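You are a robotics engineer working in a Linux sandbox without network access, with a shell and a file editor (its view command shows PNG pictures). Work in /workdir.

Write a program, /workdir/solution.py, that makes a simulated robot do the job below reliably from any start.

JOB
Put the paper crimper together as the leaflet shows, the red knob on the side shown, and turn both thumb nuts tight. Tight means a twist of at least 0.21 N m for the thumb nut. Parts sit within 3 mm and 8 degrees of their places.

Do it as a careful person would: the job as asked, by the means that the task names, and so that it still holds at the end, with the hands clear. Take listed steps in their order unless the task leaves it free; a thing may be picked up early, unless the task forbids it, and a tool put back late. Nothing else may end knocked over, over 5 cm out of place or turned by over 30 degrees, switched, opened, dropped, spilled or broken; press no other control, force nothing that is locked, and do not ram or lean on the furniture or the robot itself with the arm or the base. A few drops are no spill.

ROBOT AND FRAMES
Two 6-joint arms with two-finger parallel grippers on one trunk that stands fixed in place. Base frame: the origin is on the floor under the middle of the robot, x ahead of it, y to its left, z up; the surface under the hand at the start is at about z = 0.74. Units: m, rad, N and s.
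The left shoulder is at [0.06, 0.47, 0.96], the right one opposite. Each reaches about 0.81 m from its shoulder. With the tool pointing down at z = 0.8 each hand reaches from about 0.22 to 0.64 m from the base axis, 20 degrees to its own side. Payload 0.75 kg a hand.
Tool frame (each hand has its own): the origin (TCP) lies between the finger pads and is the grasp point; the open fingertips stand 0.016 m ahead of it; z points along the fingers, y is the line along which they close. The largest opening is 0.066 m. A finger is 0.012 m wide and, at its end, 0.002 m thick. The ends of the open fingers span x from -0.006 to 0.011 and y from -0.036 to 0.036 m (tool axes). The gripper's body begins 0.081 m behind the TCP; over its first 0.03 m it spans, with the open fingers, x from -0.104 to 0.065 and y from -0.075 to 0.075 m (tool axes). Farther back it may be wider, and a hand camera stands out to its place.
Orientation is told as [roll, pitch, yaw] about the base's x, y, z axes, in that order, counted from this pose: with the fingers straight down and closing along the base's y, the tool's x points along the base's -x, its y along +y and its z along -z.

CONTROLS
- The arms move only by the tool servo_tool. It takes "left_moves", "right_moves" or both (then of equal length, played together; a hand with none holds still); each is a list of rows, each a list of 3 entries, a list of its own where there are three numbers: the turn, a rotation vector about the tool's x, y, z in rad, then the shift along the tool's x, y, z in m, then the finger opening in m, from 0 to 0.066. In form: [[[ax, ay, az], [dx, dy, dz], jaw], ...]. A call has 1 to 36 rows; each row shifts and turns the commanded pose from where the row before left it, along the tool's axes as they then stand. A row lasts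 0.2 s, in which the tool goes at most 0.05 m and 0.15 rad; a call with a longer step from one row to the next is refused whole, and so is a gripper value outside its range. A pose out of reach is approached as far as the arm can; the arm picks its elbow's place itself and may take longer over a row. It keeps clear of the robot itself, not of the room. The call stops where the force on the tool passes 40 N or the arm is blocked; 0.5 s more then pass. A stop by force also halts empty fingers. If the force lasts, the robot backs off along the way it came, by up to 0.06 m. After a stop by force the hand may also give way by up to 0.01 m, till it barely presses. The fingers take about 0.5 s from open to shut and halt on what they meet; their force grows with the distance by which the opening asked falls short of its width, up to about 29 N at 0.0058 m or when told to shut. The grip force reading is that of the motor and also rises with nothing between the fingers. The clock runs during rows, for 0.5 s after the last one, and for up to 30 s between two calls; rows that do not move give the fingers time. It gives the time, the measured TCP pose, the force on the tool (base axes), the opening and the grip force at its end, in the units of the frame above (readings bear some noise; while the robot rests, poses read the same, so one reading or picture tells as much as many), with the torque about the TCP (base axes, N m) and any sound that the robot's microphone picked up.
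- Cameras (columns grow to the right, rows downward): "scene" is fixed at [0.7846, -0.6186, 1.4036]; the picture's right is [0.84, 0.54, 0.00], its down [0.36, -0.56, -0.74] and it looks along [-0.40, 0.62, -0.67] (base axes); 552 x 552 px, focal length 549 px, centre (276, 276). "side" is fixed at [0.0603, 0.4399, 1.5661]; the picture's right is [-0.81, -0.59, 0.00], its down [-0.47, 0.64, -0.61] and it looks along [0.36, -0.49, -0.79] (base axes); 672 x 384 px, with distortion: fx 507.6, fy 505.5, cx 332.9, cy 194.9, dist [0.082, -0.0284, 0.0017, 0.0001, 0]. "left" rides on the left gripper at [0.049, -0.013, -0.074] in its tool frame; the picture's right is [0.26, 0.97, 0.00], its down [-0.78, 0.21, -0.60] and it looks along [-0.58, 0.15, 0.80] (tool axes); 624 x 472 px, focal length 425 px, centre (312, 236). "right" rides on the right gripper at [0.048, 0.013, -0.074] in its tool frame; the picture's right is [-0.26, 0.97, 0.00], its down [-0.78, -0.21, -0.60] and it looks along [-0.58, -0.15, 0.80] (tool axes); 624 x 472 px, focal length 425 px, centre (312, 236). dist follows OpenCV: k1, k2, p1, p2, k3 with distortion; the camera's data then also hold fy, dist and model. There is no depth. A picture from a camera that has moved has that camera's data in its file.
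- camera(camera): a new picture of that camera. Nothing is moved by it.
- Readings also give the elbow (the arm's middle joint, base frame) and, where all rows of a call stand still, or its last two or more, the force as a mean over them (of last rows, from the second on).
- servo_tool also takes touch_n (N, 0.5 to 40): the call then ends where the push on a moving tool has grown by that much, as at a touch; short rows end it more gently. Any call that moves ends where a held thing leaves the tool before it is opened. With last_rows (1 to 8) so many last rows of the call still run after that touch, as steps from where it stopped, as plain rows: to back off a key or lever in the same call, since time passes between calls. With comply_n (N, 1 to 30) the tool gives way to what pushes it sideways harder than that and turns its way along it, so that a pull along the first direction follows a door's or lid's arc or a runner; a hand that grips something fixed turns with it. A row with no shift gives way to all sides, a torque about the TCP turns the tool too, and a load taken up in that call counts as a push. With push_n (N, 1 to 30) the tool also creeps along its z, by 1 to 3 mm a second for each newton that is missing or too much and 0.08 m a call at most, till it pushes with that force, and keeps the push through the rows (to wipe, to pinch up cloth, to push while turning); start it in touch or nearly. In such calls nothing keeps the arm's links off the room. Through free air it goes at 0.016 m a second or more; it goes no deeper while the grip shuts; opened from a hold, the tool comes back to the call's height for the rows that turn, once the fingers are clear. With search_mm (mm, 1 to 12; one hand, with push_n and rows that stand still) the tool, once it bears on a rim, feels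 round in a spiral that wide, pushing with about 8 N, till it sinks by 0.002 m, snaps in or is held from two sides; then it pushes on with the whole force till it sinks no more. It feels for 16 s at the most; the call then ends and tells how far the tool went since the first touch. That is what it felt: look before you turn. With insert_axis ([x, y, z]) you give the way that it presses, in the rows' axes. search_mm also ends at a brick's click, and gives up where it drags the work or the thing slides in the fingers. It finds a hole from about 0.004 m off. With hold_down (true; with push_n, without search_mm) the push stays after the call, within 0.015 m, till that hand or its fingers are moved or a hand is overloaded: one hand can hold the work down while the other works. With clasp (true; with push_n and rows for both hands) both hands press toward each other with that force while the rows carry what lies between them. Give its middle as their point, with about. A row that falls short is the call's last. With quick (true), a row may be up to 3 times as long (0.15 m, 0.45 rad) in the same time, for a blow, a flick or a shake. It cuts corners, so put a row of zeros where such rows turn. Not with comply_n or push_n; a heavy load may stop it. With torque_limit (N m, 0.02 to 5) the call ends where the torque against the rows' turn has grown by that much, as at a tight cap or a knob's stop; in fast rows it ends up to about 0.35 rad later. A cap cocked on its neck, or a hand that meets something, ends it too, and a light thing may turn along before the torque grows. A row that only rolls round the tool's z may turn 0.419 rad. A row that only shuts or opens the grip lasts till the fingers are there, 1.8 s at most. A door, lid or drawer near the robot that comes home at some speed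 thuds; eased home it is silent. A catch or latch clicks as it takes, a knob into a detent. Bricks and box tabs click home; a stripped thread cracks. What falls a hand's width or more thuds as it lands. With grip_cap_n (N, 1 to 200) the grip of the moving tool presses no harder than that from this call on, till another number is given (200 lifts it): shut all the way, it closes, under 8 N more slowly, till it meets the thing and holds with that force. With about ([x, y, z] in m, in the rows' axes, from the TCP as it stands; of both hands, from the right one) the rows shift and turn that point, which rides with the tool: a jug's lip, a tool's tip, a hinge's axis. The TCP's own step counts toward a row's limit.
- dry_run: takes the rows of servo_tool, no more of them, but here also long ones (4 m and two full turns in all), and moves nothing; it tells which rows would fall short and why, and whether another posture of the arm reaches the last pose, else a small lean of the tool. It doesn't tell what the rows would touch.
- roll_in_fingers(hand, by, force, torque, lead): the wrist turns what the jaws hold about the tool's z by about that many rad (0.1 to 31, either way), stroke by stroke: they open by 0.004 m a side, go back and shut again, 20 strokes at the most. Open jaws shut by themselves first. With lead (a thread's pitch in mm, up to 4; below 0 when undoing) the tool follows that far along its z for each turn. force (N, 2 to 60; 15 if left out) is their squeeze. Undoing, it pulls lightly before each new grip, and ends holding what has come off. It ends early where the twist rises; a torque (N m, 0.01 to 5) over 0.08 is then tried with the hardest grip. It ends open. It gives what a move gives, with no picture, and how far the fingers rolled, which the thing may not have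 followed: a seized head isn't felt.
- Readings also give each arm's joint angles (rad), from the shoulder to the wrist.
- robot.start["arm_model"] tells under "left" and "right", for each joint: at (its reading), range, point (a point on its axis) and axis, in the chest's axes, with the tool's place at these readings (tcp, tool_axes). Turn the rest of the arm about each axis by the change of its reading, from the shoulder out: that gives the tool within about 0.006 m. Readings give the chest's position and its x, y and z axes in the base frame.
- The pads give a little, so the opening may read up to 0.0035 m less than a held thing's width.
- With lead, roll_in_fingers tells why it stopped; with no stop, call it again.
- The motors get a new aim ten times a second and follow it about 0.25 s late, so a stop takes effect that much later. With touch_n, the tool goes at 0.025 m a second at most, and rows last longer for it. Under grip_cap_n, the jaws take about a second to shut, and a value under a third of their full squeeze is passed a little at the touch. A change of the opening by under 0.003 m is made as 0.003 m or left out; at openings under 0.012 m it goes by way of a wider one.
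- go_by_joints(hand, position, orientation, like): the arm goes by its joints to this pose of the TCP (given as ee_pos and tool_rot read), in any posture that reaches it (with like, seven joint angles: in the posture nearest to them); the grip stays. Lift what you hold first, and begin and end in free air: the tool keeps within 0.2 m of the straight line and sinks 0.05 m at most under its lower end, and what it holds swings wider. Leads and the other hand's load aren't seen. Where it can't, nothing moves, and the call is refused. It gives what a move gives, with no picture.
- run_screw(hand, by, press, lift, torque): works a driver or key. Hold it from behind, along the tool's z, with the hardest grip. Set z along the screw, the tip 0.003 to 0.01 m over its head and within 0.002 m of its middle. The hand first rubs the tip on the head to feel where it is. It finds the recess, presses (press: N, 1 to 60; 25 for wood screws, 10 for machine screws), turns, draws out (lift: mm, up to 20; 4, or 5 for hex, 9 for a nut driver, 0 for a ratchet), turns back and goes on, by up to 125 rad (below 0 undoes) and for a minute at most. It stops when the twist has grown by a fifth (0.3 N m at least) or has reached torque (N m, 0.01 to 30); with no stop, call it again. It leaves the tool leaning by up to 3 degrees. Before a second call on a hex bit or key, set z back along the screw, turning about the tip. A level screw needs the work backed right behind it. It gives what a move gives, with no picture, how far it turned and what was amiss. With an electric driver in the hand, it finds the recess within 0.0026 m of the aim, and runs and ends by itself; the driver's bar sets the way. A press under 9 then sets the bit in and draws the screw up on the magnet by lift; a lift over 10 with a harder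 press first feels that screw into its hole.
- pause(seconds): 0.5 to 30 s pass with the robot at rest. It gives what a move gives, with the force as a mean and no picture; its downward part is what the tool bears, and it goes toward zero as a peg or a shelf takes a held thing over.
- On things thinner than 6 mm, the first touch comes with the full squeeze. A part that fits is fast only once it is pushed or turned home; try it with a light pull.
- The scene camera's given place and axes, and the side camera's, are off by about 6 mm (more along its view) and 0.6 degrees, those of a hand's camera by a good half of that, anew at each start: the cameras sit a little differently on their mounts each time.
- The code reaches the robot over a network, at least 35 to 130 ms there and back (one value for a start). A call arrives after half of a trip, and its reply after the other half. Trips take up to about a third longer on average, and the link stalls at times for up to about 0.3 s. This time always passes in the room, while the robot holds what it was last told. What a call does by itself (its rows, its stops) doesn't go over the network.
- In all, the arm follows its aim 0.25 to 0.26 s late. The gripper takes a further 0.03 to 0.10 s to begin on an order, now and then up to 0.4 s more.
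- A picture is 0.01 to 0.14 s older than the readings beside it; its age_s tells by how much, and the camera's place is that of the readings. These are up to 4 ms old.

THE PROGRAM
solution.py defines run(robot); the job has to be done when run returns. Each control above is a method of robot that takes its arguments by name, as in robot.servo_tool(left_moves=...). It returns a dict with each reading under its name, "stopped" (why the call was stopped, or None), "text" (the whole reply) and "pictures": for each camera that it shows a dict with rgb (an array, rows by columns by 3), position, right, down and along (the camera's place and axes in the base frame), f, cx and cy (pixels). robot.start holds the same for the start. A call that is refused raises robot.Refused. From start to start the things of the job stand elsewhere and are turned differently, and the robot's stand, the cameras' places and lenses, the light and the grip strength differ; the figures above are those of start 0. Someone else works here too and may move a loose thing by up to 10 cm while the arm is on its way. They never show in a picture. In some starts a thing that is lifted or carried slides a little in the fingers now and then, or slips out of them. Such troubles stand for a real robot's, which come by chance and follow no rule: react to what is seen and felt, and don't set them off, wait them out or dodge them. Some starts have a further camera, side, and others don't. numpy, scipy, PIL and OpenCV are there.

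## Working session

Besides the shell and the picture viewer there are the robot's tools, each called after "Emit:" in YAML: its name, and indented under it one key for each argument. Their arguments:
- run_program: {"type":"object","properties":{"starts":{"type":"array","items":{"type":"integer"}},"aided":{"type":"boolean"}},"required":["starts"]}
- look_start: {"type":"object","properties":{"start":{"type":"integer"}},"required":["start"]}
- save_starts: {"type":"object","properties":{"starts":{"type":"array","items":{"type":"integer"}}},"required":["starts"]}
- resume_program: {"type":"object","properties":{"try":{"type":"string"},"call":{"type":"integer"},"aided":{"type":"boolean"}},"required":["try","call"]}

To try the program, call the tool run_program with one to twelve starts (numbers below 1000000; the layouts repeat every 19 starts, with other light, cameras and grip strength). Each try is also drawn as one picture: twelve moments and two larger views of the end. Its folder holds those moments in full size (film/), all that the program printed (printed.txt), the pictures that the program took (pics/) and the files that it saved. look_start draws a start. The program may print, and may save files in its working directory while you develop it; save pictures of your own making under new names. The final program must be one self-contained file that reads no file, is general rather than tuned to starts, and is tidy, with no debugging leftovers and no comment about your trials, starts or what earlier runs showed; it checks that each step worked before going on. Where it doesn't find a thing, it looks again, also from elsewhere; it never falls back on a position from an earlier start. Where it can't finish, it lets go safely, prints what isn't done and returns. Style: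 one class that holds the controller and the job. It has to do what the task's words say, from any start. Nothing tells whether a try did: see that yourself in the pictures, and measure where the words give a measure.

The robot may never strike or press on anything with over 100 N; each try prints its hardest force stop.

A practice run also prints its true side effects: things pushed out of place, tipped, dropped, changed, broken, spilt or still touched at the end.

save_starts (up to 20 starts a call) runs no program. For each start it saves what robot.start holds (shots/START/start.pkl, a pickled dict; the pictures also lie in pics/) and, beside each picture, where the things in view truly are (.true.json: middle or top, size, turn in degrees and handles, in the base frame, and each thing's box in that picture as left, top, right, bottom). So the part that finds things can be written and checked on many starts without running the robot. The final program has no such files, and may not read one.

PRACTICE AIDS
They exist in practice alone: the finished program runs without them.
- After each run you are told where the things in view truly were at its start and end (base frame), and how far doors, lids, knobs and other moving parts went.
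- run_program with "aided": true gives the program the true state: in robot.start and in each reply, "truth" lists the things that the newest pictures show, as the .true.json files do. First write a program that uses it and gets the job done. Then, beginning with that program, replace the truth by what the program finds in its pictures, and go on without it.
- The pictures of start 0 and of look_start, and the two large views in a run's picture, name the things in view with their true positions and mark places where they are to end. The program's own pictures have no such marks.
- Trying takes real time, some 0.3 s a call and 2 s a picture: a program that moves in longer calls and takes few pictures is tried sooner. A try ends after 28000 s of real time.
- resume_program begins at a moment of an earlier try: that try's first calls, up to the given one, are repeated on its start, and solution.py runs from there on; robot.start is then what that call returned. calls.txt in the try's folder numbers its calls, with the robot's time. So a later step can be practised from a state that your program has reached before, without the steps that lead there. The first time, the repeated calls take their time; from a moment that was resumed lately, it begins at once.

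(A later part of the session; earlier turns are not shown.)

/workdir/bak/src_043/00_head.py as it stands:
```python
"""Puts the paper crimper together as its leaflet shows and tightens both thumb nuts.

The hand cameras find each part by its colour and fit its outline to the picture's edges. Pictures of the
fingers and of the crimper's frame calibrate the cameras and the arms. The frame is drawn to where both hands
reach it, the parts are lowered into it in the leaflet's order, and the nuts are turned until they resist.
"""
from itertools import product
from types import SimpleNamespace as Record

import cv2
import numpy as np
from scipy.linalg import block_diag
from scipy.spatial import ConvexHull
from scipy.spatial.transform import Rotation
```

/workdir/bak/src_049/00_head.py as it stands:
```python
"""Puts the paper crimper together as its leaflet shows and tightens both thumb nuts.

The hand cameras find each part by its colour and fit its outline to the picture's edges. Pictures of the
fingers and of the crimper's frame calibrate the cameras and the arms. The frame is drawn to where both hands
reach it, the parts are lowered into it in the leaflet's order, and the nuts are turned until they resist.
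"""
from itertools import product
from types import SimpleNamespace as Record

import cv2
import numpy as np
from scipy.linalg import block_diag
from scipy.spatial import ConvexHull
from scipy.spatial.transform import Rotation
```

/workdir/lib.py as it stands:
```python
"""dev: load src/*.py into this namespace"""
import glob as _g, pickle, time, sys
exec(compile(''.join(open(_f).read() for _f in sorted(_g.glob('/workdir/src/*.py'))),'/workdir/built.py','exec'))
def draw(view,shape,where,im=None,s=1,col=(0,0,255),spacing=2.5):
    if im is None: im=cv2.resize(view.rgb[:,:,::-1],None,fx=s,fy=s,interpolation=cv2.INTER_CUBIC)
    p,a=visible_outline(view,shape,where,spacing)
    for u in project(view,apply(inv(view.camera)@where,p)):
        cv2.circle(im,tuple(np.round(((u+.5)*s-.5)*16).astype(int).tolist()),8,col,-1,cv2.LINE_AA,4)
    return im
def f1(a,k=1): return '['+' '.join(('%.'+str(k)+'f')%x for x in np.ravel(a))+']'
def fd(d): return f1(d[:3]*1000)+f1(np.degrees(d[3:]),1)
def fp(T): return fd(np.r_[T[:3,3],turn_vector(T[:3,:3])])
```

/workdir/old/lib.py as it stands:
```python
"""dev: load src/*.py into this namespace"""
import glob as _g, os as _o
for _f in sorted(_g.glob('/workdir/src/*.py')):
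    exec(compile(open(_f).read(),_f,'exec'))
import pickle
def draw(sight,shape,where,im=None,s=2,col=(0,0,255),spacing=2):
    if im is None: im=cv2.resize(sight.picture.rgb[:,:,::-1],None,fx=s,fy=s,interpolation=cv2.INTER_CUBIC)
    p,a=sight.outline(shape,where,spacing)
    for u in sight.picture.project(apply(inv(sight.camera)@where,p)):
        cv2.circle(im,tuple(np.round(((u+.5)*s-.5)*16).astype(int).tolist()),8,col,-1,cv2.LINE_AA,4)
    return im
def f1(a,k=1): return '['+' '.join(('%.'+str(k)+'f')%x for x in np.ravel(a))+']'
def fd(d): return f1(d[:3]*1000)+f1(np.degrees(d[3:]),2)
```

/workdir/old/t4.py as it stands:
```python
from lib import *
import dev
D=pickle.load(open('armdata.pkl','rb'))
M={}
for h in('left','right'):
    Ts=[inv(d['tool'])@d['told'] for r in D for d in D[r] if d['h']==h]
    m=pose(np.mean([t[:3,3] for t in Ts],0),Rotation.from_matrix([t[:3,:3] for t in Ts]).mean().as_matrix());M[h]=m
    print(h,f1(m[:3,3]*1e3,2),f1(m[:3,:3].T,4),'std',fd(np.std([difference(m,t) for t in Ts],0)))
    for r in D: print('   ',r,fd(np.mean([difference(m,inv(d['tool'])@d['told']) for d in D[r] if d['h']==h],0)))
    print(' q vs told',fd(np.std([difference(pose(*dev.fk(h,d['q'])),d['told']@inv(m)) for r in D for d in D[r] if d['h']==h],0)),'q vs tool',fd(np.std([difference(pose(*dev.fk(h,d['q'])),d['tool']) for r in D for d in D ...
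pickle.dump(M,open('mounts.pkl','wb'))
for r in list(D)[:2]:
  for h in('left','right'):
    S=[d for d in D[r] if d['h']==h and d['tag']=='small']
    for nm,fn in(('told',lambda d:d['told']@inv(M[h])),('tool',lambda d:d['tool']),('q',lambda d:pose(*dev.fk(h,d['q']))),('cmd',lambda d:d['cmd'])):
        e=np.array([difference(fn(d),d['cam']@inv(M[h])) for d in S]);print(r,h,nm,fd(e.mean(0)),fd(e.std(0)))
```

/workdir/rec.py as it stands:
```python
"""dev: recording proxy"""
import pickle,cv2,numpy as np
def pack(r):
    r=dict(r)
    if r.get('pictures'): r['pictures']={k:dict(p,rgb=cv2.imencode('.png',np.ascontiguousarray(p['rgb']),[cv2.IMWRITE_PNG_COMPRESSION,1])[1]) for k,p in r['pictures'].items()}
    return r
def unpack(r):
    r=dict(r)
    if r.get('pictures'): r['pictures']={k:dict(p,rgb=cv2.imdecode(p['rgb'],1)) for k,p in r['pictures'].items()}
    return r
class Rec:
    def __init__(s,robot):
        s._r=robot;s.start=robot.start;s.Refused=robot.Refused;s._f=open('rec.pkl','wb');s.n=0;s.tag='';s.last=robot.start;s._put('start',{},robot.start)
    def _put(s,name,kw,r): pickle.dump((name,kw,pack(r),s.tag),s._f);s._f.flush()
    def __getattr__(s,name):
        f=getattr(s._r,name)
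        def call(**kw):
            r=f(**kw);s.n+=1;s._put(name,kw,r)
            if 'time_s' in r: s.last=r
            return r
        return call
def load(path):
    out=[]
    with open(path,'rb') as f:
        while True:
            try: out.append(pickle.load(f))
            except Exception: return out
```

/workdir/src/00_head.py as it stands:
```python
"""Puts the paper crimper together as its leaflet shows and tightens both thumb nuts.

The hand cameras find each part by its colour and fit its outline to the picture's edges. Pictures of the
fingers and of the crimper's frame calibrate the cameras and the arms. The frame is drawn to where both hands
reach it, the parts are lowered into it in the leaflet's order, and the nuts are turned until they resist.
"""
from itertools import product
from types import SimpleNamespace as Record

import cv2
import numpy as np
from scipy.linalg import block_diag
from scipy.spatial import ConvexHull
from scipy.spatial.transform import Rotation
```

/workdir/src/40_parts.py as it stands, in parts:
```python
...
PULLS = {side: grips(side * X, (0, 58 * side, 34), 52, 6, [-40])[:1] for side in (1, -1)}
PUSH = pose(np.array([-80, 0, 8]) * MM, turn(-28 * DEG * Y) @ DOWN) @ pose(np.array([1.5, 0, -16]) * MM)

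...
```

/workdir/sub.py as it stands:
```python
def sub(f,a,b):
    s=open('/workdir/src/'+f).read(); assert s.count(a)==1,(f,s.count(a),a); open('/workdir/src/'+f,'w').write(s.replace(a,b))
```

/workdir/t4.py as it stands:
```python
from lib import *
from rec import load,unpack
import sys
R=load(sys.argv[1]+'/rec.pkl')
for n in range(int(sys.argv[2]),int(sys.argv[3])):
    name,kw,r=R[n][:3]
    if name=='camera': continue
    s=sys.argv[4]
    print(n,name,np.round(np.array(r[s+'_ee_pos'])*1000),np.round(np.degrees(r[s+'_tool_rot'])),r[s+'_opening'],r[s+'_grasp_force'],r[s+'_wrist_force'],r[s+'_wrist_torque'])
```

```bash
cd /workdir; cat runs/053_start149/log.txt | cut -c1-150; ./py t4.py runs/053_start149 3 31 left | cut -c1-170; ls runs/053_start149/pics | grep png
```

```text
 596   972 CHECKPOINT put_back
 596   972 >put_back [486 75 750]
 596   972  CHECKPOINT draw_frame
 596   972  >draw_frame [423 75 750] 
 598   980   travel l [423 109 855] -> True [-0.5 -1.4 -0.9][-0.2 0.3 -0.2]
 599   980   sight_frame  -> m0.63 n323 [2.9 0.4 1.6][-0.2 -0.1 0.1] 
 601   982   settle l [423 109 855] 0.0015 -> False [-0.8 -0.5 0.6][0.1 0.0 0.2]
 602   984   glide l [423 58 794] -> True [-0.0 -1.5 0.6][-0.2 0.2 0.2]
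 602   984   settle l [423 58 794] 0.0015 -> True [-0.0 -1.5 0.6][-0.2 0.2 0.2]
 603   985   set_jaw l 0 -> True 52.0
 604   988    glide l [423 137 793] -> True [6.7 11.4 0.3][0.3 0.0 1.3]
 606   991   haul l [423 75 750] -> None jaw 52.0 grip 33 frame [415.5 71.6 -1.4]
 608   992    set_jaw l 0.0660 -> True 66.0
 609   994    glide l [419 186 855] -> True [-0.5 0.3 1.5][-0.1 0.3 -0.1]
 609   994   let_go l 0.0660 0.0800 -> None 
 610   995   set_jaw l 0.0660 -> True 66.0
 611   995   sight_frame  -> m0.82 n287 [1.0 0.2 0.7][-0.0 -0.1 0.3] 
 611   995  draw_frame [423 75 750]  -> None [416.1 71.9 -1.1]
 611   995  >push_frame [486 72 750]
 612  1003   travel l [291 74 824] -> True [0.9 -1.6 -0.8][-0.2 0.0 -0.2]
 613  1003   sight_frame  -> m0.87 n361 [-0.3 1.6 -1.7][0.2 0.1 -0.3] 
 614  1005   glide l [319 74 771] -> True [0.1 -0.7 -0.3][0.3 -0.1 -0.4]
 614  1005   settle l [319 74 771] 0.0015 -> True [0.1 -0.7 -0.3][0.3 -0.1 -0.4]
 624  1014   glide l [356 71 824] -> True [-0.0 -0.3 1.3][0.1 -0.2 0.1]
 625  1014   sight_frame  -> m0.92 n328 [1.2 0.6 0.2][-0.0 -0.0 0.0] 
 625  1014  push_frame [486 72 750] -> None [482.5 71.6 -0.1]
 625  1014 put_back [486 75 750] -> None [482.5 71.6 -0.1]
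 626  1018 travel l [240 420 1000] -> True [-1.1 1.0 0.6][0.1 0.2 -0.1]
4 servo_tool [404. 112. 842.] [  2. -35. -98.] 0.066 0.2 [-6.8, 3.8, 1.2] [0.0, -0.08, 0.06]
5 servo_tool [407. 113. 844.] [  2. -36. -98.] 0.066 0.1 [-6.7, 3.2, 2.1] [0.0, -0.12, 0.08]
6 servo_tool [404.  62. 784.] [  2. -36. -99.] 0.066 0.1 [-5.9, 5.1, 3.2] [0.07, 0.16, -0.14]
7 servo_tool [405.  61. 784.] [  2. -36. -99.] 0.052 33.2 [-8.9, 8.6, 3.7] [0.04, -0.61, 0.59]
8 servo_tool [396. 128. 784.] [   1.  -37. -100.] 0.052 32.9 [8.0, -16.5, -12.2] [-0.11, -0.37, 0.2]
9 servo_tool [396. 132. 785.] [   1.  -36. -100.] 0.052 33.2 [4.5, -17.5, -7.9] [-0.25, -0.12, -0.15]
10 servo_tool [397. 136. 785.] [   1.  -36. -100.] 0.052 32.9 [2.8, -17.7, -7.9] [-0.23, -0.08, -0.32]
11 servo_tool [397. 136. 785.] [   1.  -36. -100.] 0.052 33.3 [-1.7, 1.7, -2.7] [-0.2, -0.06, 0.08]
12 servo_tool [397. 136. 785.] [   1.  -36. -100.] 0.066 0.1 [-2.4, 1.4, -0.1] [-0.01, -0.02, 0.04]
13 servo_tool [401. 189. 843.] [  1. -36. -99.] 0.066 0.1 [6.1, -2.2, -3.1] [-0.01, -0.14, 0.11]
14 servo_tool [401. 189. 843.] [   1.  -36. -100.] 0.066 0.0 [6.1, -3.7, -4.0] [0.01, -0.12, 0.12]
16 servo_tool [292.  73. 832.] [  4. -32.  -9.] 0.066 0.1 [-1.2, 7.8, 1.9] [-0.16, 0.1, -0.09]
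18 servo_tool [319.  72. 776.] [  4. -31.  -9.] 0.066 0.1 [-2.6, 5.8, 3.7] [0.13, -0.01, 0.11]
19 servo_tool [326.  72. 777.] [  4. -32.  -9.] 0.066 0.1 [-4.4, 6.3, 3.4] [0.14, -0.06, 0.02]
20 servo_tool [326.  68. 773.] [  4. -31. -10.] 0.066 0.1 [-9.2, 6.7, 2.2] [-0.07, 0.11, -0.02]
21 servo_tool [332.  67. 772.] [  5. -30. -10.] 0.066 0.0 [-19.5, 7.1, 3.8] [0.28, 0.21, 0.24]
22 servo_tool [354.  71. 776.] [  5. -31.  -9.] 0.066 0.0 [-18.1, 7.2, 2.8] [-0.08, 0.39, -0.23]
23 servo_tool [366.  72. 776.] [  5. -31.  -9.] 0.066 0.1 [-13.9, 6.3, 1.8] [0.0, 0.09, 0.01]
24 servo_tool [372.  70. 775.] [  5. -32.  -9.] 0.066 0.0 [-19.4, 7.7, 3.5] [-0.03, 0.22, -0.11]
25 servo_tool [386.  71. 777.] [  5. -31.  -8.] 0.066 0.1 [-15.2, 6.7, 2.5] [-0.03, 0.19, -0.14]
26 servo_tool [392.  70. 774.] [  5. -31.  -8.] 0.066 0.1 [-20.7, 7.6, 2.1] [0.1, 0.16, -0.01]
27 servo_tool [392.  69. 774.] [  5. -31.  -8.] 0.066 0.0 [1.1, -0.6, -0.2] [0.17, 0.0, 0.07]
28 servo_tool [357.  71. 828.] [  5. -32.  -8.] 0.066 0.1 [4.3, -8.0, -3.3] [-0.13, 0.03, -0.05]
30 servo_tool [239. 436. 998.] [ 6.  0. -3.] 0.066 0.1 [5.7, -1.7, 2.7] [0.01, -0.2, 0.01]
649_left.png
652_left.png
664_left.png
666_left.png
678_left.png
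```

View /workdir/runs/053_start149/film.png

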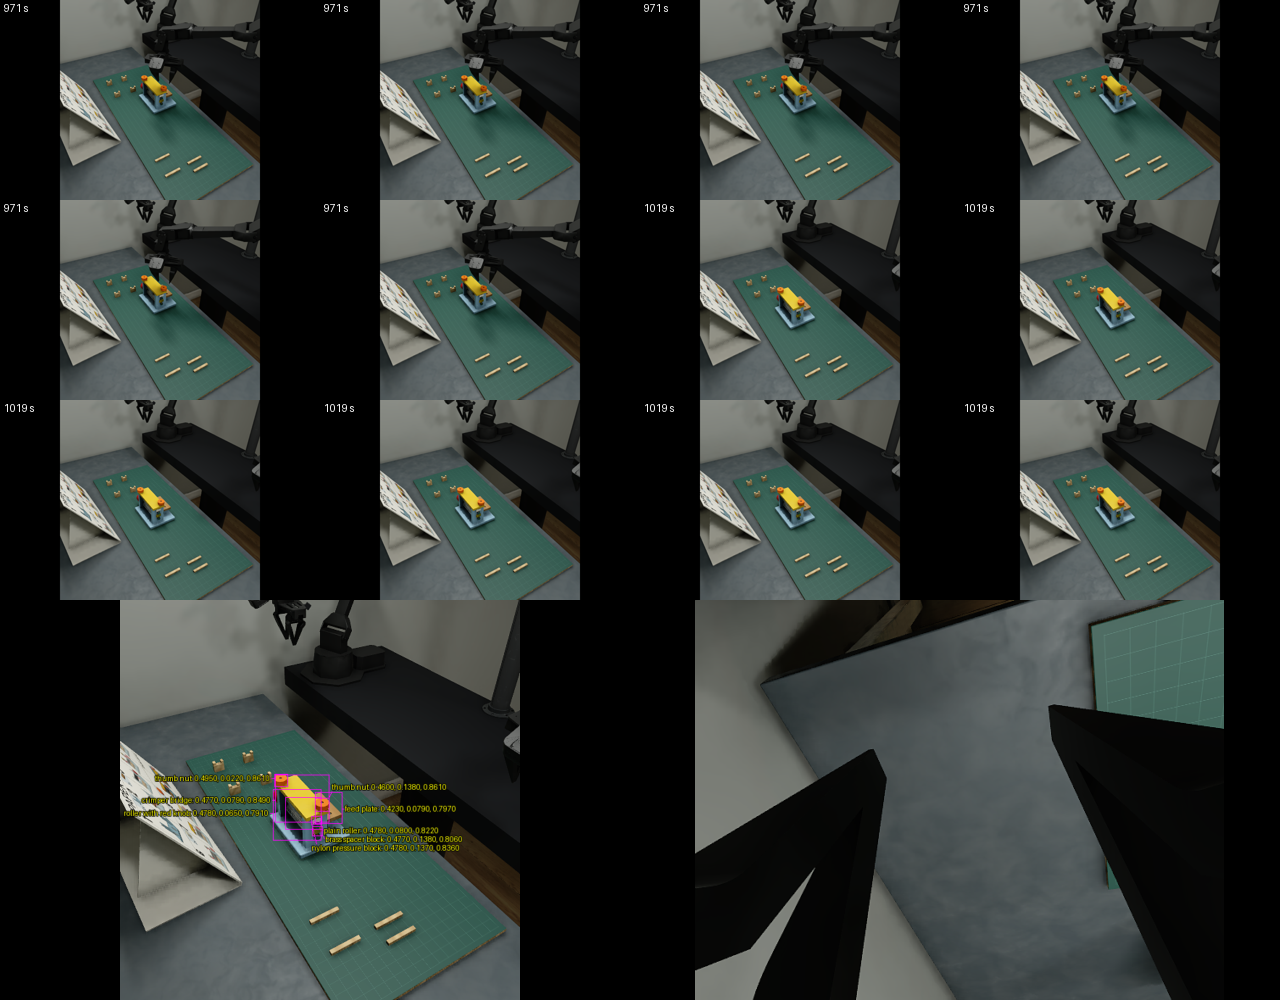

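```bash
cd /workdir; sed -i 's/np.array(\[-80, 0, 8\])/np.array([-80, 0, 9])/' src/40_parts.py; cat > e.py <<'E'
from sub import sub
sub('00_head.py','''reach it, the parts are lowered into it in the leaflet's order, and the nuts are turned until they resist.
''','''reach it, the parts are lowered into it in the leaflet's order, and the nuts are turned until they resist.
Last, the crimper is slid back to where its frame stood.
''')
E
./py e.py; ./build dev
```

```text
1601 lines
```

Emit:
run_program:
  starts: [210,219,216,207,211,212,215]
  aided: false

```text
start 210: the program ran to its end; ended at 1080 s after 637 calls; force stops 0; side effects: none; picture: runs/054_start210/film.png
truly, at the start (base frame, m): roller with red knob middle [0.472, -0.322, 0.767], turned 153.0 degrees; plain roller middle [0.654, -0.285, 0.777], turned -90.0 degrees; brass spacer block middle [0.387, -0.065, 0.758], turned -99.0 degrees; nylon pressure block middle [0.4, -0.11, 0.757], turned -36.0 degrees; brass spacer block middle [0.557, -0.132, 0.758], turned 15.0 degrees; nylon pressure block middle [0.495, 0.215, 0.757], turned -131.0 degrees; crimper bridge middle [0.65, 0.235, 0.761], turned -90.0 degrees; feed plate middle [0.555, 0.285, 0.762], turned -90.0 degrees; thumb nut middle [0.398, 0.347, 0.756], turned -178.0 degrees; thumb nut middle [0.459, -0.414, 0.756], turned -117.0 degrees
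truly, at the end (base frame, m): roller with red knob middle [0.442, -0.041, 0.791], turned -94.0 degrees; plain roller middle [0.442, -0.026, 0.822], turned -93.0 degrees; brass spacer block middle [0.446, 0.032, 0.806], turned -94.0 degrees; nylon pressure block middle [0.439, -0.084, 0.836], turned -93.0 degrees; brass spacer block middle [0.439, -0.084, 0.806], turned -93.0 degrees; nylon pressure block middle [0.446, 0.032, 0.836], turned -93.0 degrees; crimper bridge middle [0.443, -0.025, 0.849], turned -93.0 degrees; feed plate middle [0.389, -0.023, 0.797], turned -93.0 degrees; thumb nut middle [0.429, 0.033, 0.861], turned 107.0 degrees; thumb nut middle [0.456, -0.085, 0.861], turned -99.0 degrees
Stopped: the crimper does not slide back to where its frame stood
The crimper is put together and both nuts are tight.

start 219: the program ran to its end; ended at 1059 s after 616 calls; force stops 0; side effects: none; picture: runs/054_start219/film.png
truly, at the start (base frame, m): roller with red knob middle [0.569, -0.3, 0.777], turned -90.0 degrees; plain roller middle [0.654, -0.285, 0.777], turned -90.0 degrees; brass spacer block middle [0.411, -0.143, 0.758], turned 61.0 degrees; nylon pressure block middle [0.437, -0.099, 0.757], turned -22.0 degrees; brass spacer block middle [0.393, -0.296, 0.758], turned -180.0 degrees; nylon pressure block middle [0.429, -0.026, 0.757], turned 72.0 degrees; crimper bridge middle [0.65, 0.235, 0.761], turned -90.0 degrees; feed plate middle [0.555, 0.285, 0.762], turned -90.0 degrees; thumb nut middle [0.406, 0.336, 0.756], turned 68.0 degrees; thumb nut middle [0.418, -0.383, 0.756], turned -51.0 degrees; crimper frame middle [0.568, -0.025, 0.808], turned -90.0 degrees; crimper project board middle [0.55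, -0.025, 0.759], turned -90.0 degrees
truly, at the end (base frame, m): roller with red knob middle [0.586, -0.038, 0.791], turned -90.0 degrees; plain roller middle [0.587, -0.023, 0.822], turned -90.0 degrees; brass spacer block middle [0.587, 0.035, 0.806], turned -90.0 degrees; nylon pressure block middle [0.587, -0.081, 0.836], turned -90.0 degrees; brass spacer block middle [0.586, -0.081, 0.806], turned 90.0 degrees; nylon pressure block middle [0.587, 0.035, 0.836], turned 90.0 degrees; crimper bridge middle [0.586, -0.023, 0.849], turned -90.0 degrees; feed plate middle [0.532, -0.023, 0.797], turned -90.0 degrees; thumb nut middle [0.57, 0.034, 0.861], turned 130.0 degrees; thumb nut middle [0.603, -0.082, 0.861], turned -133.0 degrees
The crimper is put together and both nuts are tight.

start 216: the program ran to its end; ended at 1001 s after 572 calls; force stops 0; side effects: none; picture: runs/054_start216/film.png
truly, at the start (base frame, m): roller with red knob middle [0.412, -0.248, 0.767], turned 1.0 degrees; plain roller middle [0.604, -0.185, 0.777], turned -90.0 degrees; brass spacer block middle [0.428, 0.247, 0.758], turned -73.0 degrees; nylon pressure block middle [0.335, -0.041, 0.757], turned 3.0 degrees; brass spacer block middle [0.458, -0.164, 0.758], turned -111.0 degrees; nylon pressure block middle [0.312, 0.023, 0.75], turned -10.0 degrees; crimper bridge middle [0.6, 0.335, 0.761], turned -90.0 degrees; feed plate middle [0.505, 0.385, 0.762], turned -90.0 degrees; thumb nut middle [0.388, 0.379, 0.756], turned -101.0 degrees; thumb nut middle [0.414, -0.325, 0.756], turned -144.0 degrees; crimper frame middle [0.518, 0.075, 0.808], turned -90.0 degrees; crimper project board middle [0.5, 0.075, 0.759], turned -90.0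 degrees
truly, at the end (base frame, m): roller with red knob middle [0.536, 0.053, 0.791], turned -90.0 degrees; plain roller middle [0.536, 0.068, 0.822], turned -90.0 degrees; brass spacer block middle [0.536, 0.126, 0.806], turned -90.0 degrees; nylon pressure block middle [0.537, 0.01, 0.836], turned -90.0 degrees; brass spacer block middle [0.536, 0.01, 0.806], turned 90.0 degrees; nylon pressure block middle [0.536, 0.126, 0.836], turned -90.0 degrees; crimper bridge middle [0.537, 0.069, 0.849], turned 90.0 degrees; feed plate middle [0.481, 0.067, 0.797], turned 90.0 degrees; thumb nut middle [0.519, 0.126, 0.861], turned -160.0 degrees; thumb nut middle [0.553, 0.01, 0.861], turned 174.0 degrees
The crimper is put together and both nuts are tight.

start 207: the program ran to its end; ended at 1012 s after 590 calls; force stops 0; side effects: none; picture: runs/054_start207/film.png
truly, at the start (base frame, m): roller with red knob middle [0.519, -0.2, 0.777], turned -90.0 degrees; plain roller middle [0.604, -0.185, 0.777], turned -90.0 degrees; brass spacer block middle [0.314, -0.053, 0.751], turned 111.0 degrees; nylon pressure block middle [0.311, 0.054, 0.751], turned 78.0 degrees; brass spacer block middle [0.425, 0.027, 0.758], turned 58.0 degrees; nylon pressure block middle [0.432, 0.269, 0.757], turned -54.0 degrees; crimper bridge middle [0.6, 0.335, 0.761], turned -90.0 degrees; feed plate middle [0.505, 0.385, 0.762], turned -90.0 degrees; thumb nut middle [0.381, 0.405, 0.756], turned -107.0 degrees; thumb nut middle [0.403, -0.26, 0.756], turned 20.0 degrees; crimper frame middle [0.518, 0.075, 0.808], turned -90.0 degrees; crimper project board middle [0.5, 0.075, 0.759], turned -90.0 degrees
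truly, at the end (base frame, m): roller with red knob middle [0.535, 0.055, 0.791], turned -90.0 degrees; plain roller middle [0.536, 0.07, 0.822], turned -90.0 degrees; brass spacer block middle [0.536, 0.013, 0.806], turned 90.0 degrees; nylon pressure block middle [0.537, 0.013, 0.836], turned 90.0 degrees; brass spacer block middle [0.535, 0.128, 0.806], turned 90.0 degrees; nylon pressure block middle [0.536, 0.128, 0.836], turned -90.0 degrees; crimper bridge middle [0.535, 0.071, 0.849], turned 90.0 degrees; feed plate middle [0.481, 0.07, 0.797], turned 90.0 degrees; thumb nut middle [0.518, 0.128, 0.861], turned 140.0 degrees; thumb nut middle [0.553, 0.013, 0.861], turned -13.0 degrees
The crimper is put together and both nuts are tight.

start 211: the program ran to its end; ended at 1055 s after 649 calls; force stops 0; side effects: none; picture: runs/054_start211/film.png
truly, at the start (base frame, m): roller with red knob middle [0.519, -0.25, 0.777], turned -90.0 degrees; plain roller middle [0.604, -0.235, 0.777], turned -90.0 degrees; brass spacer block middle [0.363, -0.087, 0.758], turned -152.0 degrees; nylon pressure block middle [0.388, 0.06, 0.757], turned -161.0 degrees; brass spacer block middle [0.477, -0.132, 0.758], turned -123.0 degrees; nylon pressure block middle [0.525, 0.254, 0.757], turned -92.0 degrees; crimper bridge middle [0.6, 0.285, 0.761], turned -90.0 degrees; feed plate middle [0.505, 0.335, 0.762], turned -90.0 degrees; thumb nut middle [0.384, 0.328, 0.756], turned -66.0 degrees; thumb nut middle [0.352, -0.326, 0.756], turned -165.0 degrees; crimper frame middle [0.517, 0.025, 0.808], turned -90.0 degrees; crimper project board middle [0.5, 0.025, 0.759], turned -90.0 degrees
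truly, at the end (base frame, m): roller with red knob middle [0.532, 0.008, 0.791], turned -89.0 degrees; plain roller middle [0.532, 0.023, 0.822], turned -89.0 degrees; brass spacer block middle [0.531, 0.081, 0.806], turned -89.0 degrees; nylon pressure block middle [0.533, -0.035, 0.836], turned -89.0 degrees; brass spacer block middle [0.532, -0.035, 0.806], turned 91.0 degrees; nylon pressure block middle [0.531, 0.081, 0.836], turned -89.0 degrees; crimper bridge middle [0.531, 0.023, 0.849], turned -89.0 degrees; feed plate middle [0.477, 0.023, 0.797], turned -89.0 degrees; thumb nut middle [0.514, 0.081, 0.861], turned -138.0 degrees; thumb nut middle [0.55, -0.034, 0.861], turned 136.0 degrees
The crimper is put together and both nuts are tight.

start 212: the program ran to its end; ended at 1100 s after 645 calls; force stops 0; side effects: none; picture: runs/054_start212/film.png
truly, at the start (base frame, m): roller with red knob middle [0.469, -0.2, 0.777], turned -90.0 degrees; plain roller middle [0.554, -0.185, 0.777], turned -90.0 degrees; brass spacer block middle [0.291, 0.18, 0.758], turned -27.0 degrees; nylon pressure block middle [0.321, 0.231, 0.757], turned -64.0 degrees; brass spacer block middle [0.305, -0.019, 0.758], turned 119.0 degrees; nylon pressure block middle [0.287, 0.092, 0.757], turned -24.0 degrees; crimper bridge middle [0.55, 0.335, 0.761], turned -90.0 degrees; feed plate middle [0.455, 0.385, 0.762], turned -90.0 degrees; thumb nut middle [0.343, 0.441, 0.756], turned -95.0 degrees; thumb nut middle [0.324, -0.31, 0.756], turned -17.0 degrees; crimper frame middle [0.468, 0.075, 0.808], turned -90.0 degrees; crimper project board middle [0.45, 0.075, 0.759], turned -90.0 degrees
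truly, at the end (base frame, m): roller with red knob middle [0.487, 0.055, 0.791], turned -90.0 degrees; plain roller middle [0.488, 0.07, 0.822], turned -90.0 degrees; brass spacer block middle [0.487, 0.128, 0.806], turned 91.0 degrees; nylon pressure block middle [0.487, 0.128, 0.836], turned -89.0 degrees; brass spacer block middle [0.488, 0.012, 0.806], turned 90.0 degrees; nylon pressure block middle [0.488, 0.012, 0.836], turned -90.0 degrees; crimper bridge middle [0.487, 0.069, 0.849], turned -90.0 degrees; feed plate middle [0.433, 0.069, 0.797], turned -89.0 degrees; thumb nut middle [0.47, 0.128, 0.861], turned -133.0 degrees; thumb nut middle [0.505, 0.012, 0.861], turned -30.0 degrees
The crimper is put together and both nuts are tight.

start 215: the program ran to its end; ended at 947 s after 557 calls; force stops 0; side effects: none; picture: runs/054_start215/film.png
truly, at the start (base frame, m): roller with red knob middle [0.519, -0.3, 0.777], turned -90.0 degrees; plain roller middle [0.604, -0.285, 0.777], turned -90.0 degrees; brass spacer block middle [0.332, -0.039, 0.758], turned -100.0 degrees; nylon pressure block middle [0.334, -0.118, 0.757], turned 180.0 degrees; brass spacer block middle [0.363, -0.282, 0.758], turned -43.0 degrees; nylon pressure block middle [0.349, 0.13, 0.757], turned -60.0 degrees; crimper bridge middle [0.6, 0.235, 0.761], turned -90.0 degrees; feed plate middle [0.505, 0.285, 0.762], turned -90.0 degrees; thumb nut middle [0.353, 0.347, 0.756], turned -125.0 degrees; thumb nut middle [0.385, -0.382, 0.756], turned -8.0 degrees; crimper frame middle [0.518, -0.025, 0.808], turned -90.0 degrees; crimper project board middle [0.5, -0.025, 0.759], turned -90.0 degrees
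truly, at the end (base frame, m): roller with red knob middle [0.532, -0.04, 0.791], turned -90.0 degrees; plain roller middle [0.533, -0.025, 0.822], turned -90.0 degrees; brass spacer block middle [0.532, 0.033, 0.806], turned 90.0 degrees; nylon pressure block middle [0.532, -0.083, 0.836], turned 90.0 degrees; brass spacer block middle [0.532, -0.083, 0.806], turned -90.0 degrees; nylon pressure block middle [0.532, 0.033, 0.836], turned -90.0 degrees; crimper bridge middle [0.533, -0.025, 0.849], turned -90.0 degrees; feed plate middle [0.478, -0.025, 0.797], turned -90.0 degrees; thumb nut middle [0.515, 0.032, 0.861], turned 39.0 degrees; thumb nut middle [0.549, -0.084, 0.861], turned -49.0 degrees
Stopped: the crimper does not slide back to where its frame stood
The crimper is put together and both nuts are tight.
```

```bash
cd /workdir; for s in 210 215; do echo == $s; sed -n '/>put_back/,$p' runs/054_start$s/log.txt | cut -c1-130 | head -48; done; for s in 219 216 207 211 212; do echo == $s; sed -n '/>put_back/,$p' runs/054_start$s/log.txt | grep -E 'sight_frame|_frame \[.*->' | cut -c1-100; done
```

```text
== 210
 589  1024 >put_back [592 -20 750]
 589  1024  >push_frame [592 -21 750]
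 591  1032   travel r [324 -15 825] -> True [2.4 -1.3 -2.8][-0.4 -0.1 0.2]
 592  1032   sight_frame  -> m0.91 n368 [-0.1 -0.2 -0.5][0.1 0.0 -0.2] 
 593  1035   glide r [352 -16 772] -> True [0.9 0.3 -1.5][-0.2 -0.4 0.0]
 593  1035   settle r [352 -16 772] 0.0015 -> True [0.9 0.3 -1.5][-0.2 -0.4 0.0]
 598  1040   glide r [323 -9 825] -> True [0.8 -0.5 -0.8][-0.3 -0.1 -0.0]
 599  1040   sight_frame  -> m0.88 n398 [1.0 -6.5 -0.4][-0.0 0.0 -0.4] 
 599  1040  push_frame [592 -21 750] -> None [448.9 -20.8 -3.0]
 599  1040  >push_frame [592 -21 750]
 600  1041   travel r [324 -14 825] -> True [0.8 -0.2 -0.9][-0.2 -0.1 0.1]
 601  1041   sight_frame  -> m0.92 n360 [-0.0 -0.1 -0.1][-0.0 0.0 -0.0] 
 602  1043   glide r [352 -16 772] -> True [0.8 -0.3 -1.1][-0.4 0.0 0.2]
 602  1043   settle r [352 -16 772] 0.0015 -> True [0.8 -0.3 -1.1][-0.4 0.0 0.2]
 607  1048   glide r [324 -8 825] -> True [-0.9 -1.0 -0.6][-0.5 0.0 0.1]
 608  1048   sight_frame  -> m0.89 n405 [0.8 -6.3 0.1][0.0 -0.0 -0.3] 
 608  1048  push_frame [592 -21 750] -> None [449.0 -20.7 -3.0]
 608  1048  >push_frame [592 -21 750]
 609  1050   travel r [324 -14 825] -> True [-0.9 -0.1 -0.1][-0.1 -0.3 0.1]
 610  1050   sight_frame  -> m0.91 n368 [-0.3 0.1 0.0][-0.0 0.0 0.0] 
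 611  1052   glide r [352 -16 772] -> True [0.6 0.6 -0.5][-0.2 -0.1 0.3]
 611  1052   settle r [352 -16 772] 0.0015 -> True [0.6 0.6 -0.5][-0.2 -0.1 0.3]
 616  1057   glide r [324 -7 825] -> True [-1.1 -0.6 0.2][-0.3 -0.1 -0.1]
 617  1057   sight_frame  -> m0.87 n404 [1.0 -8.0 -0.5][-0.0 0.0 -0.3] 
 617  1057  push_frame [592 -21 750] -> None [449.4 -21.0 -3.1]
 617  1057  >push_frame [592 -21 750]
 618  1059   travel r [325 -14 825] -> True [0.0 -0.4 0.6][-0.1 0.0 0.1]
 619  1059   sight_frame  -> m0.93 n367 [-0.2 -0.0 0.1][-0.0 0.0 0.1] 
 620  1061   glide r [353 -16 772] -> True [0.5 -0.4 -1.7][-0.2 0.1 0.3]
 620  1061   settle r [353 -16 772] 0.0015 -> True [0.5 -0.4 -1.7][-0.2 0.1 0.3]
 625  1066   glide r [324 -7 825] -> True [-0.1 -0.5 0.8][-0.4 -0.2 -0.2]
 626  1066   sight_frame  -> m0.89 n403 [0.8 -7.8 0.1][0.0 0.0 -0.4] 
 626  1066  push_frame [592 -21 750] -> None [449.5 -20.6 -2.9]
 626  1066  >push_frame [592 -21 750]
 627  1067   travel r [325 -14 825] -> True [-0.2 1.1 0.8][0.6 -0.3 0.2]
 628  1067   sight_frame  -> m0.91 n360 [-0.2 -0.1 -0.1][-0.0 0.0 -0.0] 
 629  1069   glide r [353 -16 772] -> True [0.5 -0.6 -1.1][-0.0 -0.4 0.3]
 629  1069   settle r [353 -16 772] 0.0015 -> True [0.5 -0.6 -1.1][-0.0 -0.4 0.3]
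 634  1074   glide r [324 -7 825] -> True [-0.8 -0.7 1.3][-0.1 -0.1 -0.1]
 635  1074   sight_frame  -> m0.88 n398 [1.0 -8.0 0.0][0.0 0.0 -0.2] 
 635  1074  push_frame [592 -21 750] -> None [449.8 -20.9 -3.0]
 636  1079 travel r [240 -420 1000] -> True [-1.1 -1.6 -0.5][0.1 0.1 -0.2]
== 215
 502   886 >put_back [531 -20 750]
 502   886  >push_frame [531 -20 750]
 504   895   travel r [318 -5 825] -> True [0.6 -0.5 -2.1][-0.2 -0.1 0.2]
 505   895   sight_frame  -> m0.90 n349 [0.5 0.2 0.6][0.1 -0.1 -0.2] 
 506   897   glide r [346 -8 772] -> True [0.1 -0.0 -1.2][-0.1 0.2 0.3]
 506   897   settle r [346 -8 772] 0.0015 -> True [0.1 -0.0 -1.2][-0.1 0.2 0.3]
 511   902   glide r [318 -1 825] -> True [0.1 -1.1 1.3][-0.3 -0.1 0.2]
 512   902   sight_frame  -> m0.86 n383 [3.7 -7.3 0.1][0.0 -0.0 -0.5] 
 512   902  push_frame [531 -20 750] -> None [445.9 -19.9 -5.7]
 512   902  >push_frame [531 -20 750]
 513   904   travel r [322 -7 825] -> True [1.0 -0.2 1.2][-0.1 -0.2 0.1]
 514   904   sight_frame  -> m0.91 n343 [-0.2 -0.2 -0.6][-0.0 0.0 -0.0] 
 515   906   glide r [350 -10 772] -> True [1.3 0.0 -0.9][-0.2 -0.3 -0.0]
 515   906   settle r [350 -10 772] 0.0015 -> True [1.3 0.0 -0.9][-0.2 -0.3 -0.0]
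 520   911   glide r [320 -2 825] -> True [-0.3 -0.4 0.9][-0.4 -0.2 0.2]
 521   911   sight_frame  -> m0.85 n407 [1.9 -9.4 0.3][0.0 -0.0 -1.8] 
 521   911  push_frame [531 -20 750] -> None [446.1 -19.8 -5.7]
 521   911  >push_frame [531 -20 750]
 522   912   travel r [322 -7 825] -> True [0.4 -0.5 0.7][-0.2 -0.0 0.1]
 523   912   sight_frame  -> m0.90 n345 [-0.1 -0.5 -0.2][-0.0 0.0 0.0] 
 524   914   glide r [350 -10 772] -> True [0.4 0.3 -0.9][-0.3 -0.1 0.0]
 524   914   settle r [350 -10 772] 0.0015 -> True [0.4 0.3 -0.9][-0.3 -0.1 0.0]
 529   919   glide r [321 -4 825] -> True [0.2 -0.5 0.8][-0.2 -0.0 0.2]
 530   919   sight_frame  -> m0.87 n379 [3.7 -6.3 0.3][0.0 -0.0 -0.7] 
 530   919  push_frame [531 -20 750] -> None [448.5 -19.7 -4.6]
 530   919  >push_frame [531 -20 750]
 531   920   travel r [324 -10 825] -> True [0.1 0.3 1.2][0.1 -0.2 0.1]
 532   920   sight_frame  -> m0.91 n341 [-0.3 -0.2 -0.3][-0.0 0.0 -0.0] 
 533   922   glide r [352 -12 772] -> True [0.1 0.5 -1.0][-0.0 -0.3 0.4]
 533   922   settle r [352 -12 772] 0.0015 -> True [0.1 0.5 -1.0][-0.0 -0.3 0.4]
 538   927   glide r [323 -4 825] -> True [0.0 -0.8 0.7][-0.2 -0.2 -0.0]
 539   927   sight_frame  -> m0.85 n398 [1.7 -8.0 0.2][0.0 -0.0 -1.2] 
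 539   927  push_frame [531 -20 750] -> None [448.7 -19.6 -4.5]
 539   927  >push_frame [531 -20 750]
 540   929   travel r [324 -10 825] -> True [0.4 -0.4 1.3][0.0 -0.0 -0.0]
 541   929   sight_frame  -> m0.91 n344 [-0.1 0.1 -0.2][0.0 0.0 -0.0] 
 542   931   glide r [352 -12 772] -> True [0.7 0.1 -0.7][0.1 -0.2 -0.0]
 542   931   settle r [352 -12 772] 0.0015 -> True [0.7 0.1 -0.7][0.1 -0.2 -0.0]
 554   941   glide r [402 -20 825] -> True [-0.3 -0.4 1.2][-0.2 0.0 0.3]
 555   941   sight_frame  -> m0.90 n332 [3.9 -1.8 0.2][0.0 -0.0 0.0] 
 555   941  push_frame [531 -20 750] -> None [530.8 -20.8 0.6]
 556   946 travel r [240 -420 1000] -> True [-0.5 -0.2 -0.4][-0.1 0.0 0.1]
== 219
 594  1035   sight_frame  -> m0.94 n359 [-0.5 0.1 1.0][0.1 -0.0 -0.0] 
 614  1053   sight_frame  -> m0.94 n307 [4.4 1.0 -0.5][-0.0 0.0 -0.1] 
 614  1053  push_frame [589 -19 750] -> None [590.3 -19.7 -0.1]
== 216
 542   960   sight_frame  -> m0.86 n276 [-0.0 -1.6 0.7][-0.1 -0.1 -0.2] 
 553   974   sight_frame  -> m0.89 n256 [0.7 -0.9 0.4][-0.0 -0.1 0.2] 
 553   974  draw_frame [435 72 750]  -> None [427.6 67.9 -1.5]
 555   982   sight_frame  -> m0.91 n336 [0.3 1.2 -1.1][0.2 0.1 -0.2] 
 570   996   sight_frame  -> m0.90 n338 [1.0 -5.2 0.3][-0.0 -0.0 -0.1] 
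 570   996  push_frame [528 68 750] -> None [530.0 65.7 0.0]
== 207
 557   969   sight_frame  -> m0.73 n321 [2.1 2.1 0.9][0.1 -0.1 0.2] 
 568   983   sight_frame  -> m0.84 n274 [-0.1 -0.3 0.6][-0.0 -0.0 -0.2] 
 568   983  draw_frame [438 76 750]  -> None [431.1 71.8 -1.4]
 570   991   sight_frame  -> m0.84 n348 [0.3 0.9 -1.3][0.2 0.1 -0.2] 
 588  1007   sight_frame  -> m0.85 n335 [0.5 -5.5 0.4][-0.0 -0.0 -0.1] 
 588  1007  push_frame [536 72 750] -> None [536.8 71.0 0.5]
== 211
 604  1002   sight_frame  -> m0.86 n247 [-1.5 -1.4 0.3][-0.1 0.2 -0.3] 
 616  1016   sight_frame  -> m0.91 n231 [-0.2 -1.1 -0.1][0.0 0.1 -0.1] 
 616  1016  draw_frame [438 36 750]  -> None [430.9 31.8 0.2]
 619  1025   sight_frame  -> m0.84 n357 [0.4 -3.9 1.7][-0.2 -0.2 0.2] 
 629  1034   sight_frame  -> m0.86 n381 [1.5 7.3 0.0][0.0 0.0 0.3] 
 629  1034  push_frame [536 32 750] -> None [431.8 31.2 0.6]
 631  1036   sight_frame  -> m0.91 n347 [-0.1 0.0 -0.1][0.0 0.0 -0.0] 
 647  1050   sight_frame  -> m0.87 n369 [0.9 0.7 -0.9][0.1 0.1 0.3] 
 647  1050  push_frame [536 31 750] -> None [534.7 32.7 1.8]
== 212
 619  1061   sight_frame  -> m0.86 n272 [1.3 0.0 1.2][-0.1 -0.1 0.1] 
 629  1075   sight_frame  -> m0.91 n260 [0.4 -0.7 -0.1][-0.0 0.0 0.2] 
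 629  1075  draw_frame [421 72 750]  -> None [414.2 69.0 -1.1]
 631  1083   sight_frame  -> m0.94 n366 [-0.8 -0.1 -0.6][0.0 0.1 -0.1] 
 643  1095   sight_frame  -> m0.93 n325 [1.7 -3.0 -0.2][0.0 0.0 0.2] 
 643  1095  push_frame [485 69 750] -> None [486.9 67.3 0.2]
```

```bash
cd /workdir; ./py t4.py runs/054_start210 592 599 right | cut -c1-120; echo; ./py t4.py runs/054_start215 541 555 right | cut -c1-120; echo; ./py t4.py runs/054_start219 594 614 right | cut -c1-120; echo; ./py t4.py runs/054_start211 620 629 left | cut -c1-120
```

```text
593 servo_tool [353. -25. 778.] [ -3. -30.  -1.] 0.066 0.1 [-3.9, -7.6, 3.3] [-0.15, 0.05, -0.1]
594 servo_tool [361. -23. 777.] [ -3. -30.  -1.] 0.066 0.1 [-3.7, -8.0, 2.8] [0.07, 0.05, -0.01]
595 servo_tool [362. -22. 776.] [ -3. -29.  -1.] 0.066 0.1 [-10.0, -7.7, 2.8] [-0.1, 0.0, -0.16]
596 servo_tool [362. -19. 773.] [ -3. -28.  -1.] 0.066 0.1 [-20.2, -7.6, 2.3] [-0.18, 0.14, -0.55]
597 servo_tool [362. -19. 773.] [ -3. -28.  -1.] 0.066 0.0 [1.9, 3.5, -1.6] [-0.18, 0.02, -0.08]
598 servo_tool [325. -16. 830.] [ -3. -30.  -1.] 0.066 0.0 [3.4, 10.1, -3.7] [0.17, 0.0, 0.09]

542 servo_tool [356. -23. 772.] [ -1. -26.  -7.] 0.0659 0.1 [-3.2, -7.9, 2.4] [-0.15, 0.07, -0.12]
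543 servo_tool [364. -23. 771.] [ -1. -26.  -7.] 0.0659 0.0 [-5.1, -8.7, 2.1] [-0.11, -0.01, -0.04]
544 servo_tool [364. -19. 771.] [  0. -26.  -6.] 0.0659 0.1 [-8.5, -3.8, 3.0] [-0.2, 0.04, -0.27]
545 servo_tool [364. -19. 767.] [ -0. -25.  -6.] 0.0659 0.0 [-18.9, -8.4, 2.8] [-0.01, 0.09, -0.43]
546 servo_tool [383. -25. 770.] [ -1. -25.  -3.] 0.0659 0.0 [-20.8, -8.3, 3.5] [-0.11, 0.54, -0.13]
547 servo_tool [395. -27. 769.] [ -1. -26.  -3.] 0.0659 0.0 [-21.3, -8.1, 2.8] [-0.12, 0.13, 0.0]
548 servo_tool [412. -31. 770.] [ -1. -26.  -4.] 0.0659 0.0 [-18.3, -5.5, 1.9] [-0.19, 0.32, -0.31]
549 servo_tool [417. -29. 771.] [  0. -26.  -4.] 0.0659 0.1 [-21.2, -8.5, 3.2] [-0.19, 0.21, -0.1]
550 servo_tool [427. -30. 772.] [ -0. -26.  -3.] 0.0659 0.0 [-19.5, -9.4, 2.0] [0.09, 0.22, -0.07]
551 servo_tool [435. -32. 770.] [ -0. -26.  -3.] 0.0659 0.1 [-21.5, -8.4, 3.4] [-0.15, 0.18, -0.14]
552 servo_tool [443. -32. 770.] [ -0. -26.  -2.] 0.0659 0.0 [-21.4, -9.2, 3.0] [-0.16, -0.04, -0.06]
553 servo_tool [445. -33. 769.] [ -0. -26.  -2.] 0.0659 0.0 [0.8, 2.8, -0.7] [-0.11, 0.01, -0.07]
554 servo_tool [407. -31. 822.] [  0. -26.  -2.] 0.0659 0.0 [7.0, 9.5, -3.6] [0.17, -0.11, 0.12]

595 servo_tool [350. -32. 774.] [  1. -26.  -9.] 0.066 0.0 [-4.0, -7.7, 2.6] [-0.11, 0.06, -0.14]
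596 servo_tool [357. -32. 773.] [  1. -26.  -9.] 0.066 0.0 [-3.8, -7.2, 3.1] [-0.1, -0.04, -0.08]
597 servo_tool [358. -27. 772.] [  2. -26.  -9.] 0.066 0.0 [-11.1, -7.8, 2.1] [0.01, 0.01, -0.12]
598 servo_tool [360. -26. 770.] [  2. -25.  -9.] 0.066 0.1 [-17.7, -8.2, 2.1] [0.03, 0.02, -0.19]
599 servo_tool [383. -32. 771.] [  1. -26.  -8.] 0.066 0.1 [-17.4, -7.6, 2.7] [-0.08, 0.19, -0.16]
600 servo_tool [391. -28. 772.] [  2. -26.  -8.] 0.066 0.0 [-22.1, -8.7, 3.1] [0.19, 0.35, 0.17]
601 servo_tool [402. -31. 772.] [  2. -26.  -8.] 0.066 0.1 [-21.4, -7.6, 2.1] [0.11, 0.26, -0.24]
602 servo_tool [418. -35. 774.] [  2. -26.  -8.] 0.066 0.1 [-17.4, -8.2, 1.1] [0.18, -0.05, 0.09]
603 servo_tool [423. -34. 773.] [  1. -26.  -8.] 0.066 0.0 [-20.9, -9.5, 3.6] [0.21, 0.01, 0.34]
604 servo_tool [430. -32. 771.] [  1. -26.  -8.] 0.066 0.1 [-21.6, -9.7, 1.8] [0.24, 0.07, 0.27]
605 servo_tool [440. -32. 772.] [  1. -26.  -8.] 0.066 0.1 [-21.7, -8.1, 2.2] [-0.05, -0.15, -0.19]
606 servo_tool [452. -34. 771.] [  2. -26.  -8.] 0.066 0.1 [-21.9, -7.1, 2.6] [0.05, 0.13, 0.25]
607 servo_tool [462. -33. 771.] [  2. -26.  -8.] 0.066 0.1 [-25.1, -9.5, 1.9] [0.16, 0.16, -0.09]
608 servo_tool [471. -33. 771.] [  2. -26.  -8.] 0.066 0.0 [-22.8, -9.6, 1.2] [0.26, -0.06, 0.26]
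609 servo_tool [481. -34. 773.] [  2. -26.  -8.] 0.066 0.1 [-26.2, -11.0, 2.6] [0.21, 0.17, 0.28]
610 servo_tool [490. -33. 772.] [  2. -25.  -8.] 0.066 0.2 [-27.1, -10.8, 3.4] [0.19, 0.23, 0.22]
611 servo_tool [499. -35. 770.] [  2. -26.  -8.] 0.066 0.1 [-22.8, -10.0, 1.0] [0.01, -0.13, 0.01]
612 servo_tool [500. -35. 772.] [  2. -26.  -8.] 0.066 0.1 [2.3, 2.7, -1.5] [0.07, -0.01, 0.0]
613 servo_tool [463. -34. 824.] [  2. -26.  -8.] 0.066 0.0 [7.3, 10.3, -3.3] [0.15, -0.09, 0.08]

620 servo_tool [328.  26. 776.] [ -2. -26.   3.] 0.066 0.1 [-3.8, 7.3, 3.7] [0.15, 0.02, 0.11]
621 servo_tool [329.  26. 774.] [ -2. -26.   3.] 0.066 0.0 [-2.3, 7.7, 2.7] [0.04, 0.0, 0.01]
622 servo_tool [329.  26. 774.] [ -2. -26.   3.] 0.066 0.1 [-2.5, 6.6, 2.6] [0.04, 0.0, 0.02]
623 servo_tool [327.  25. 773.] [ -2. -25.   3.] 0.066 0.0 [-3.6, 7.5, 1.6] [-0.11, -0.01, -0.01]
624 servo_tool [332.  23. 773.] [ -2. -26.   3.] 0.066 0.0 [-3.4, 6.7, 3.6] [-0.13, -0.04, -0.06]
625 servo_tool [334.  21. 771.] [ -2. -25.   3.] 0.066 0.1 [-10.0, 8.3, 2.1] [-0.1, 0.06, 0.08]
626 servo_tool [335.  19. 769.] [ -2. -24.   3.] 0.066 0.0 [-20.6, 6.6, 3.4] [0.01, 0.13, 0.33]
627 servo_tool [335.  18. 769.] [ -2. -24.   3.] 0.066 0.1 [-1.4, -0.3, -1.9] [-0.1, 0.06, 0.04]
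628 servo_tool [298.  19. 827.] [ -2. -26.   2.] 0.066 0.0 [3.7, -9.4, -3.5] [-0.11, -0.03, -0.13]
```

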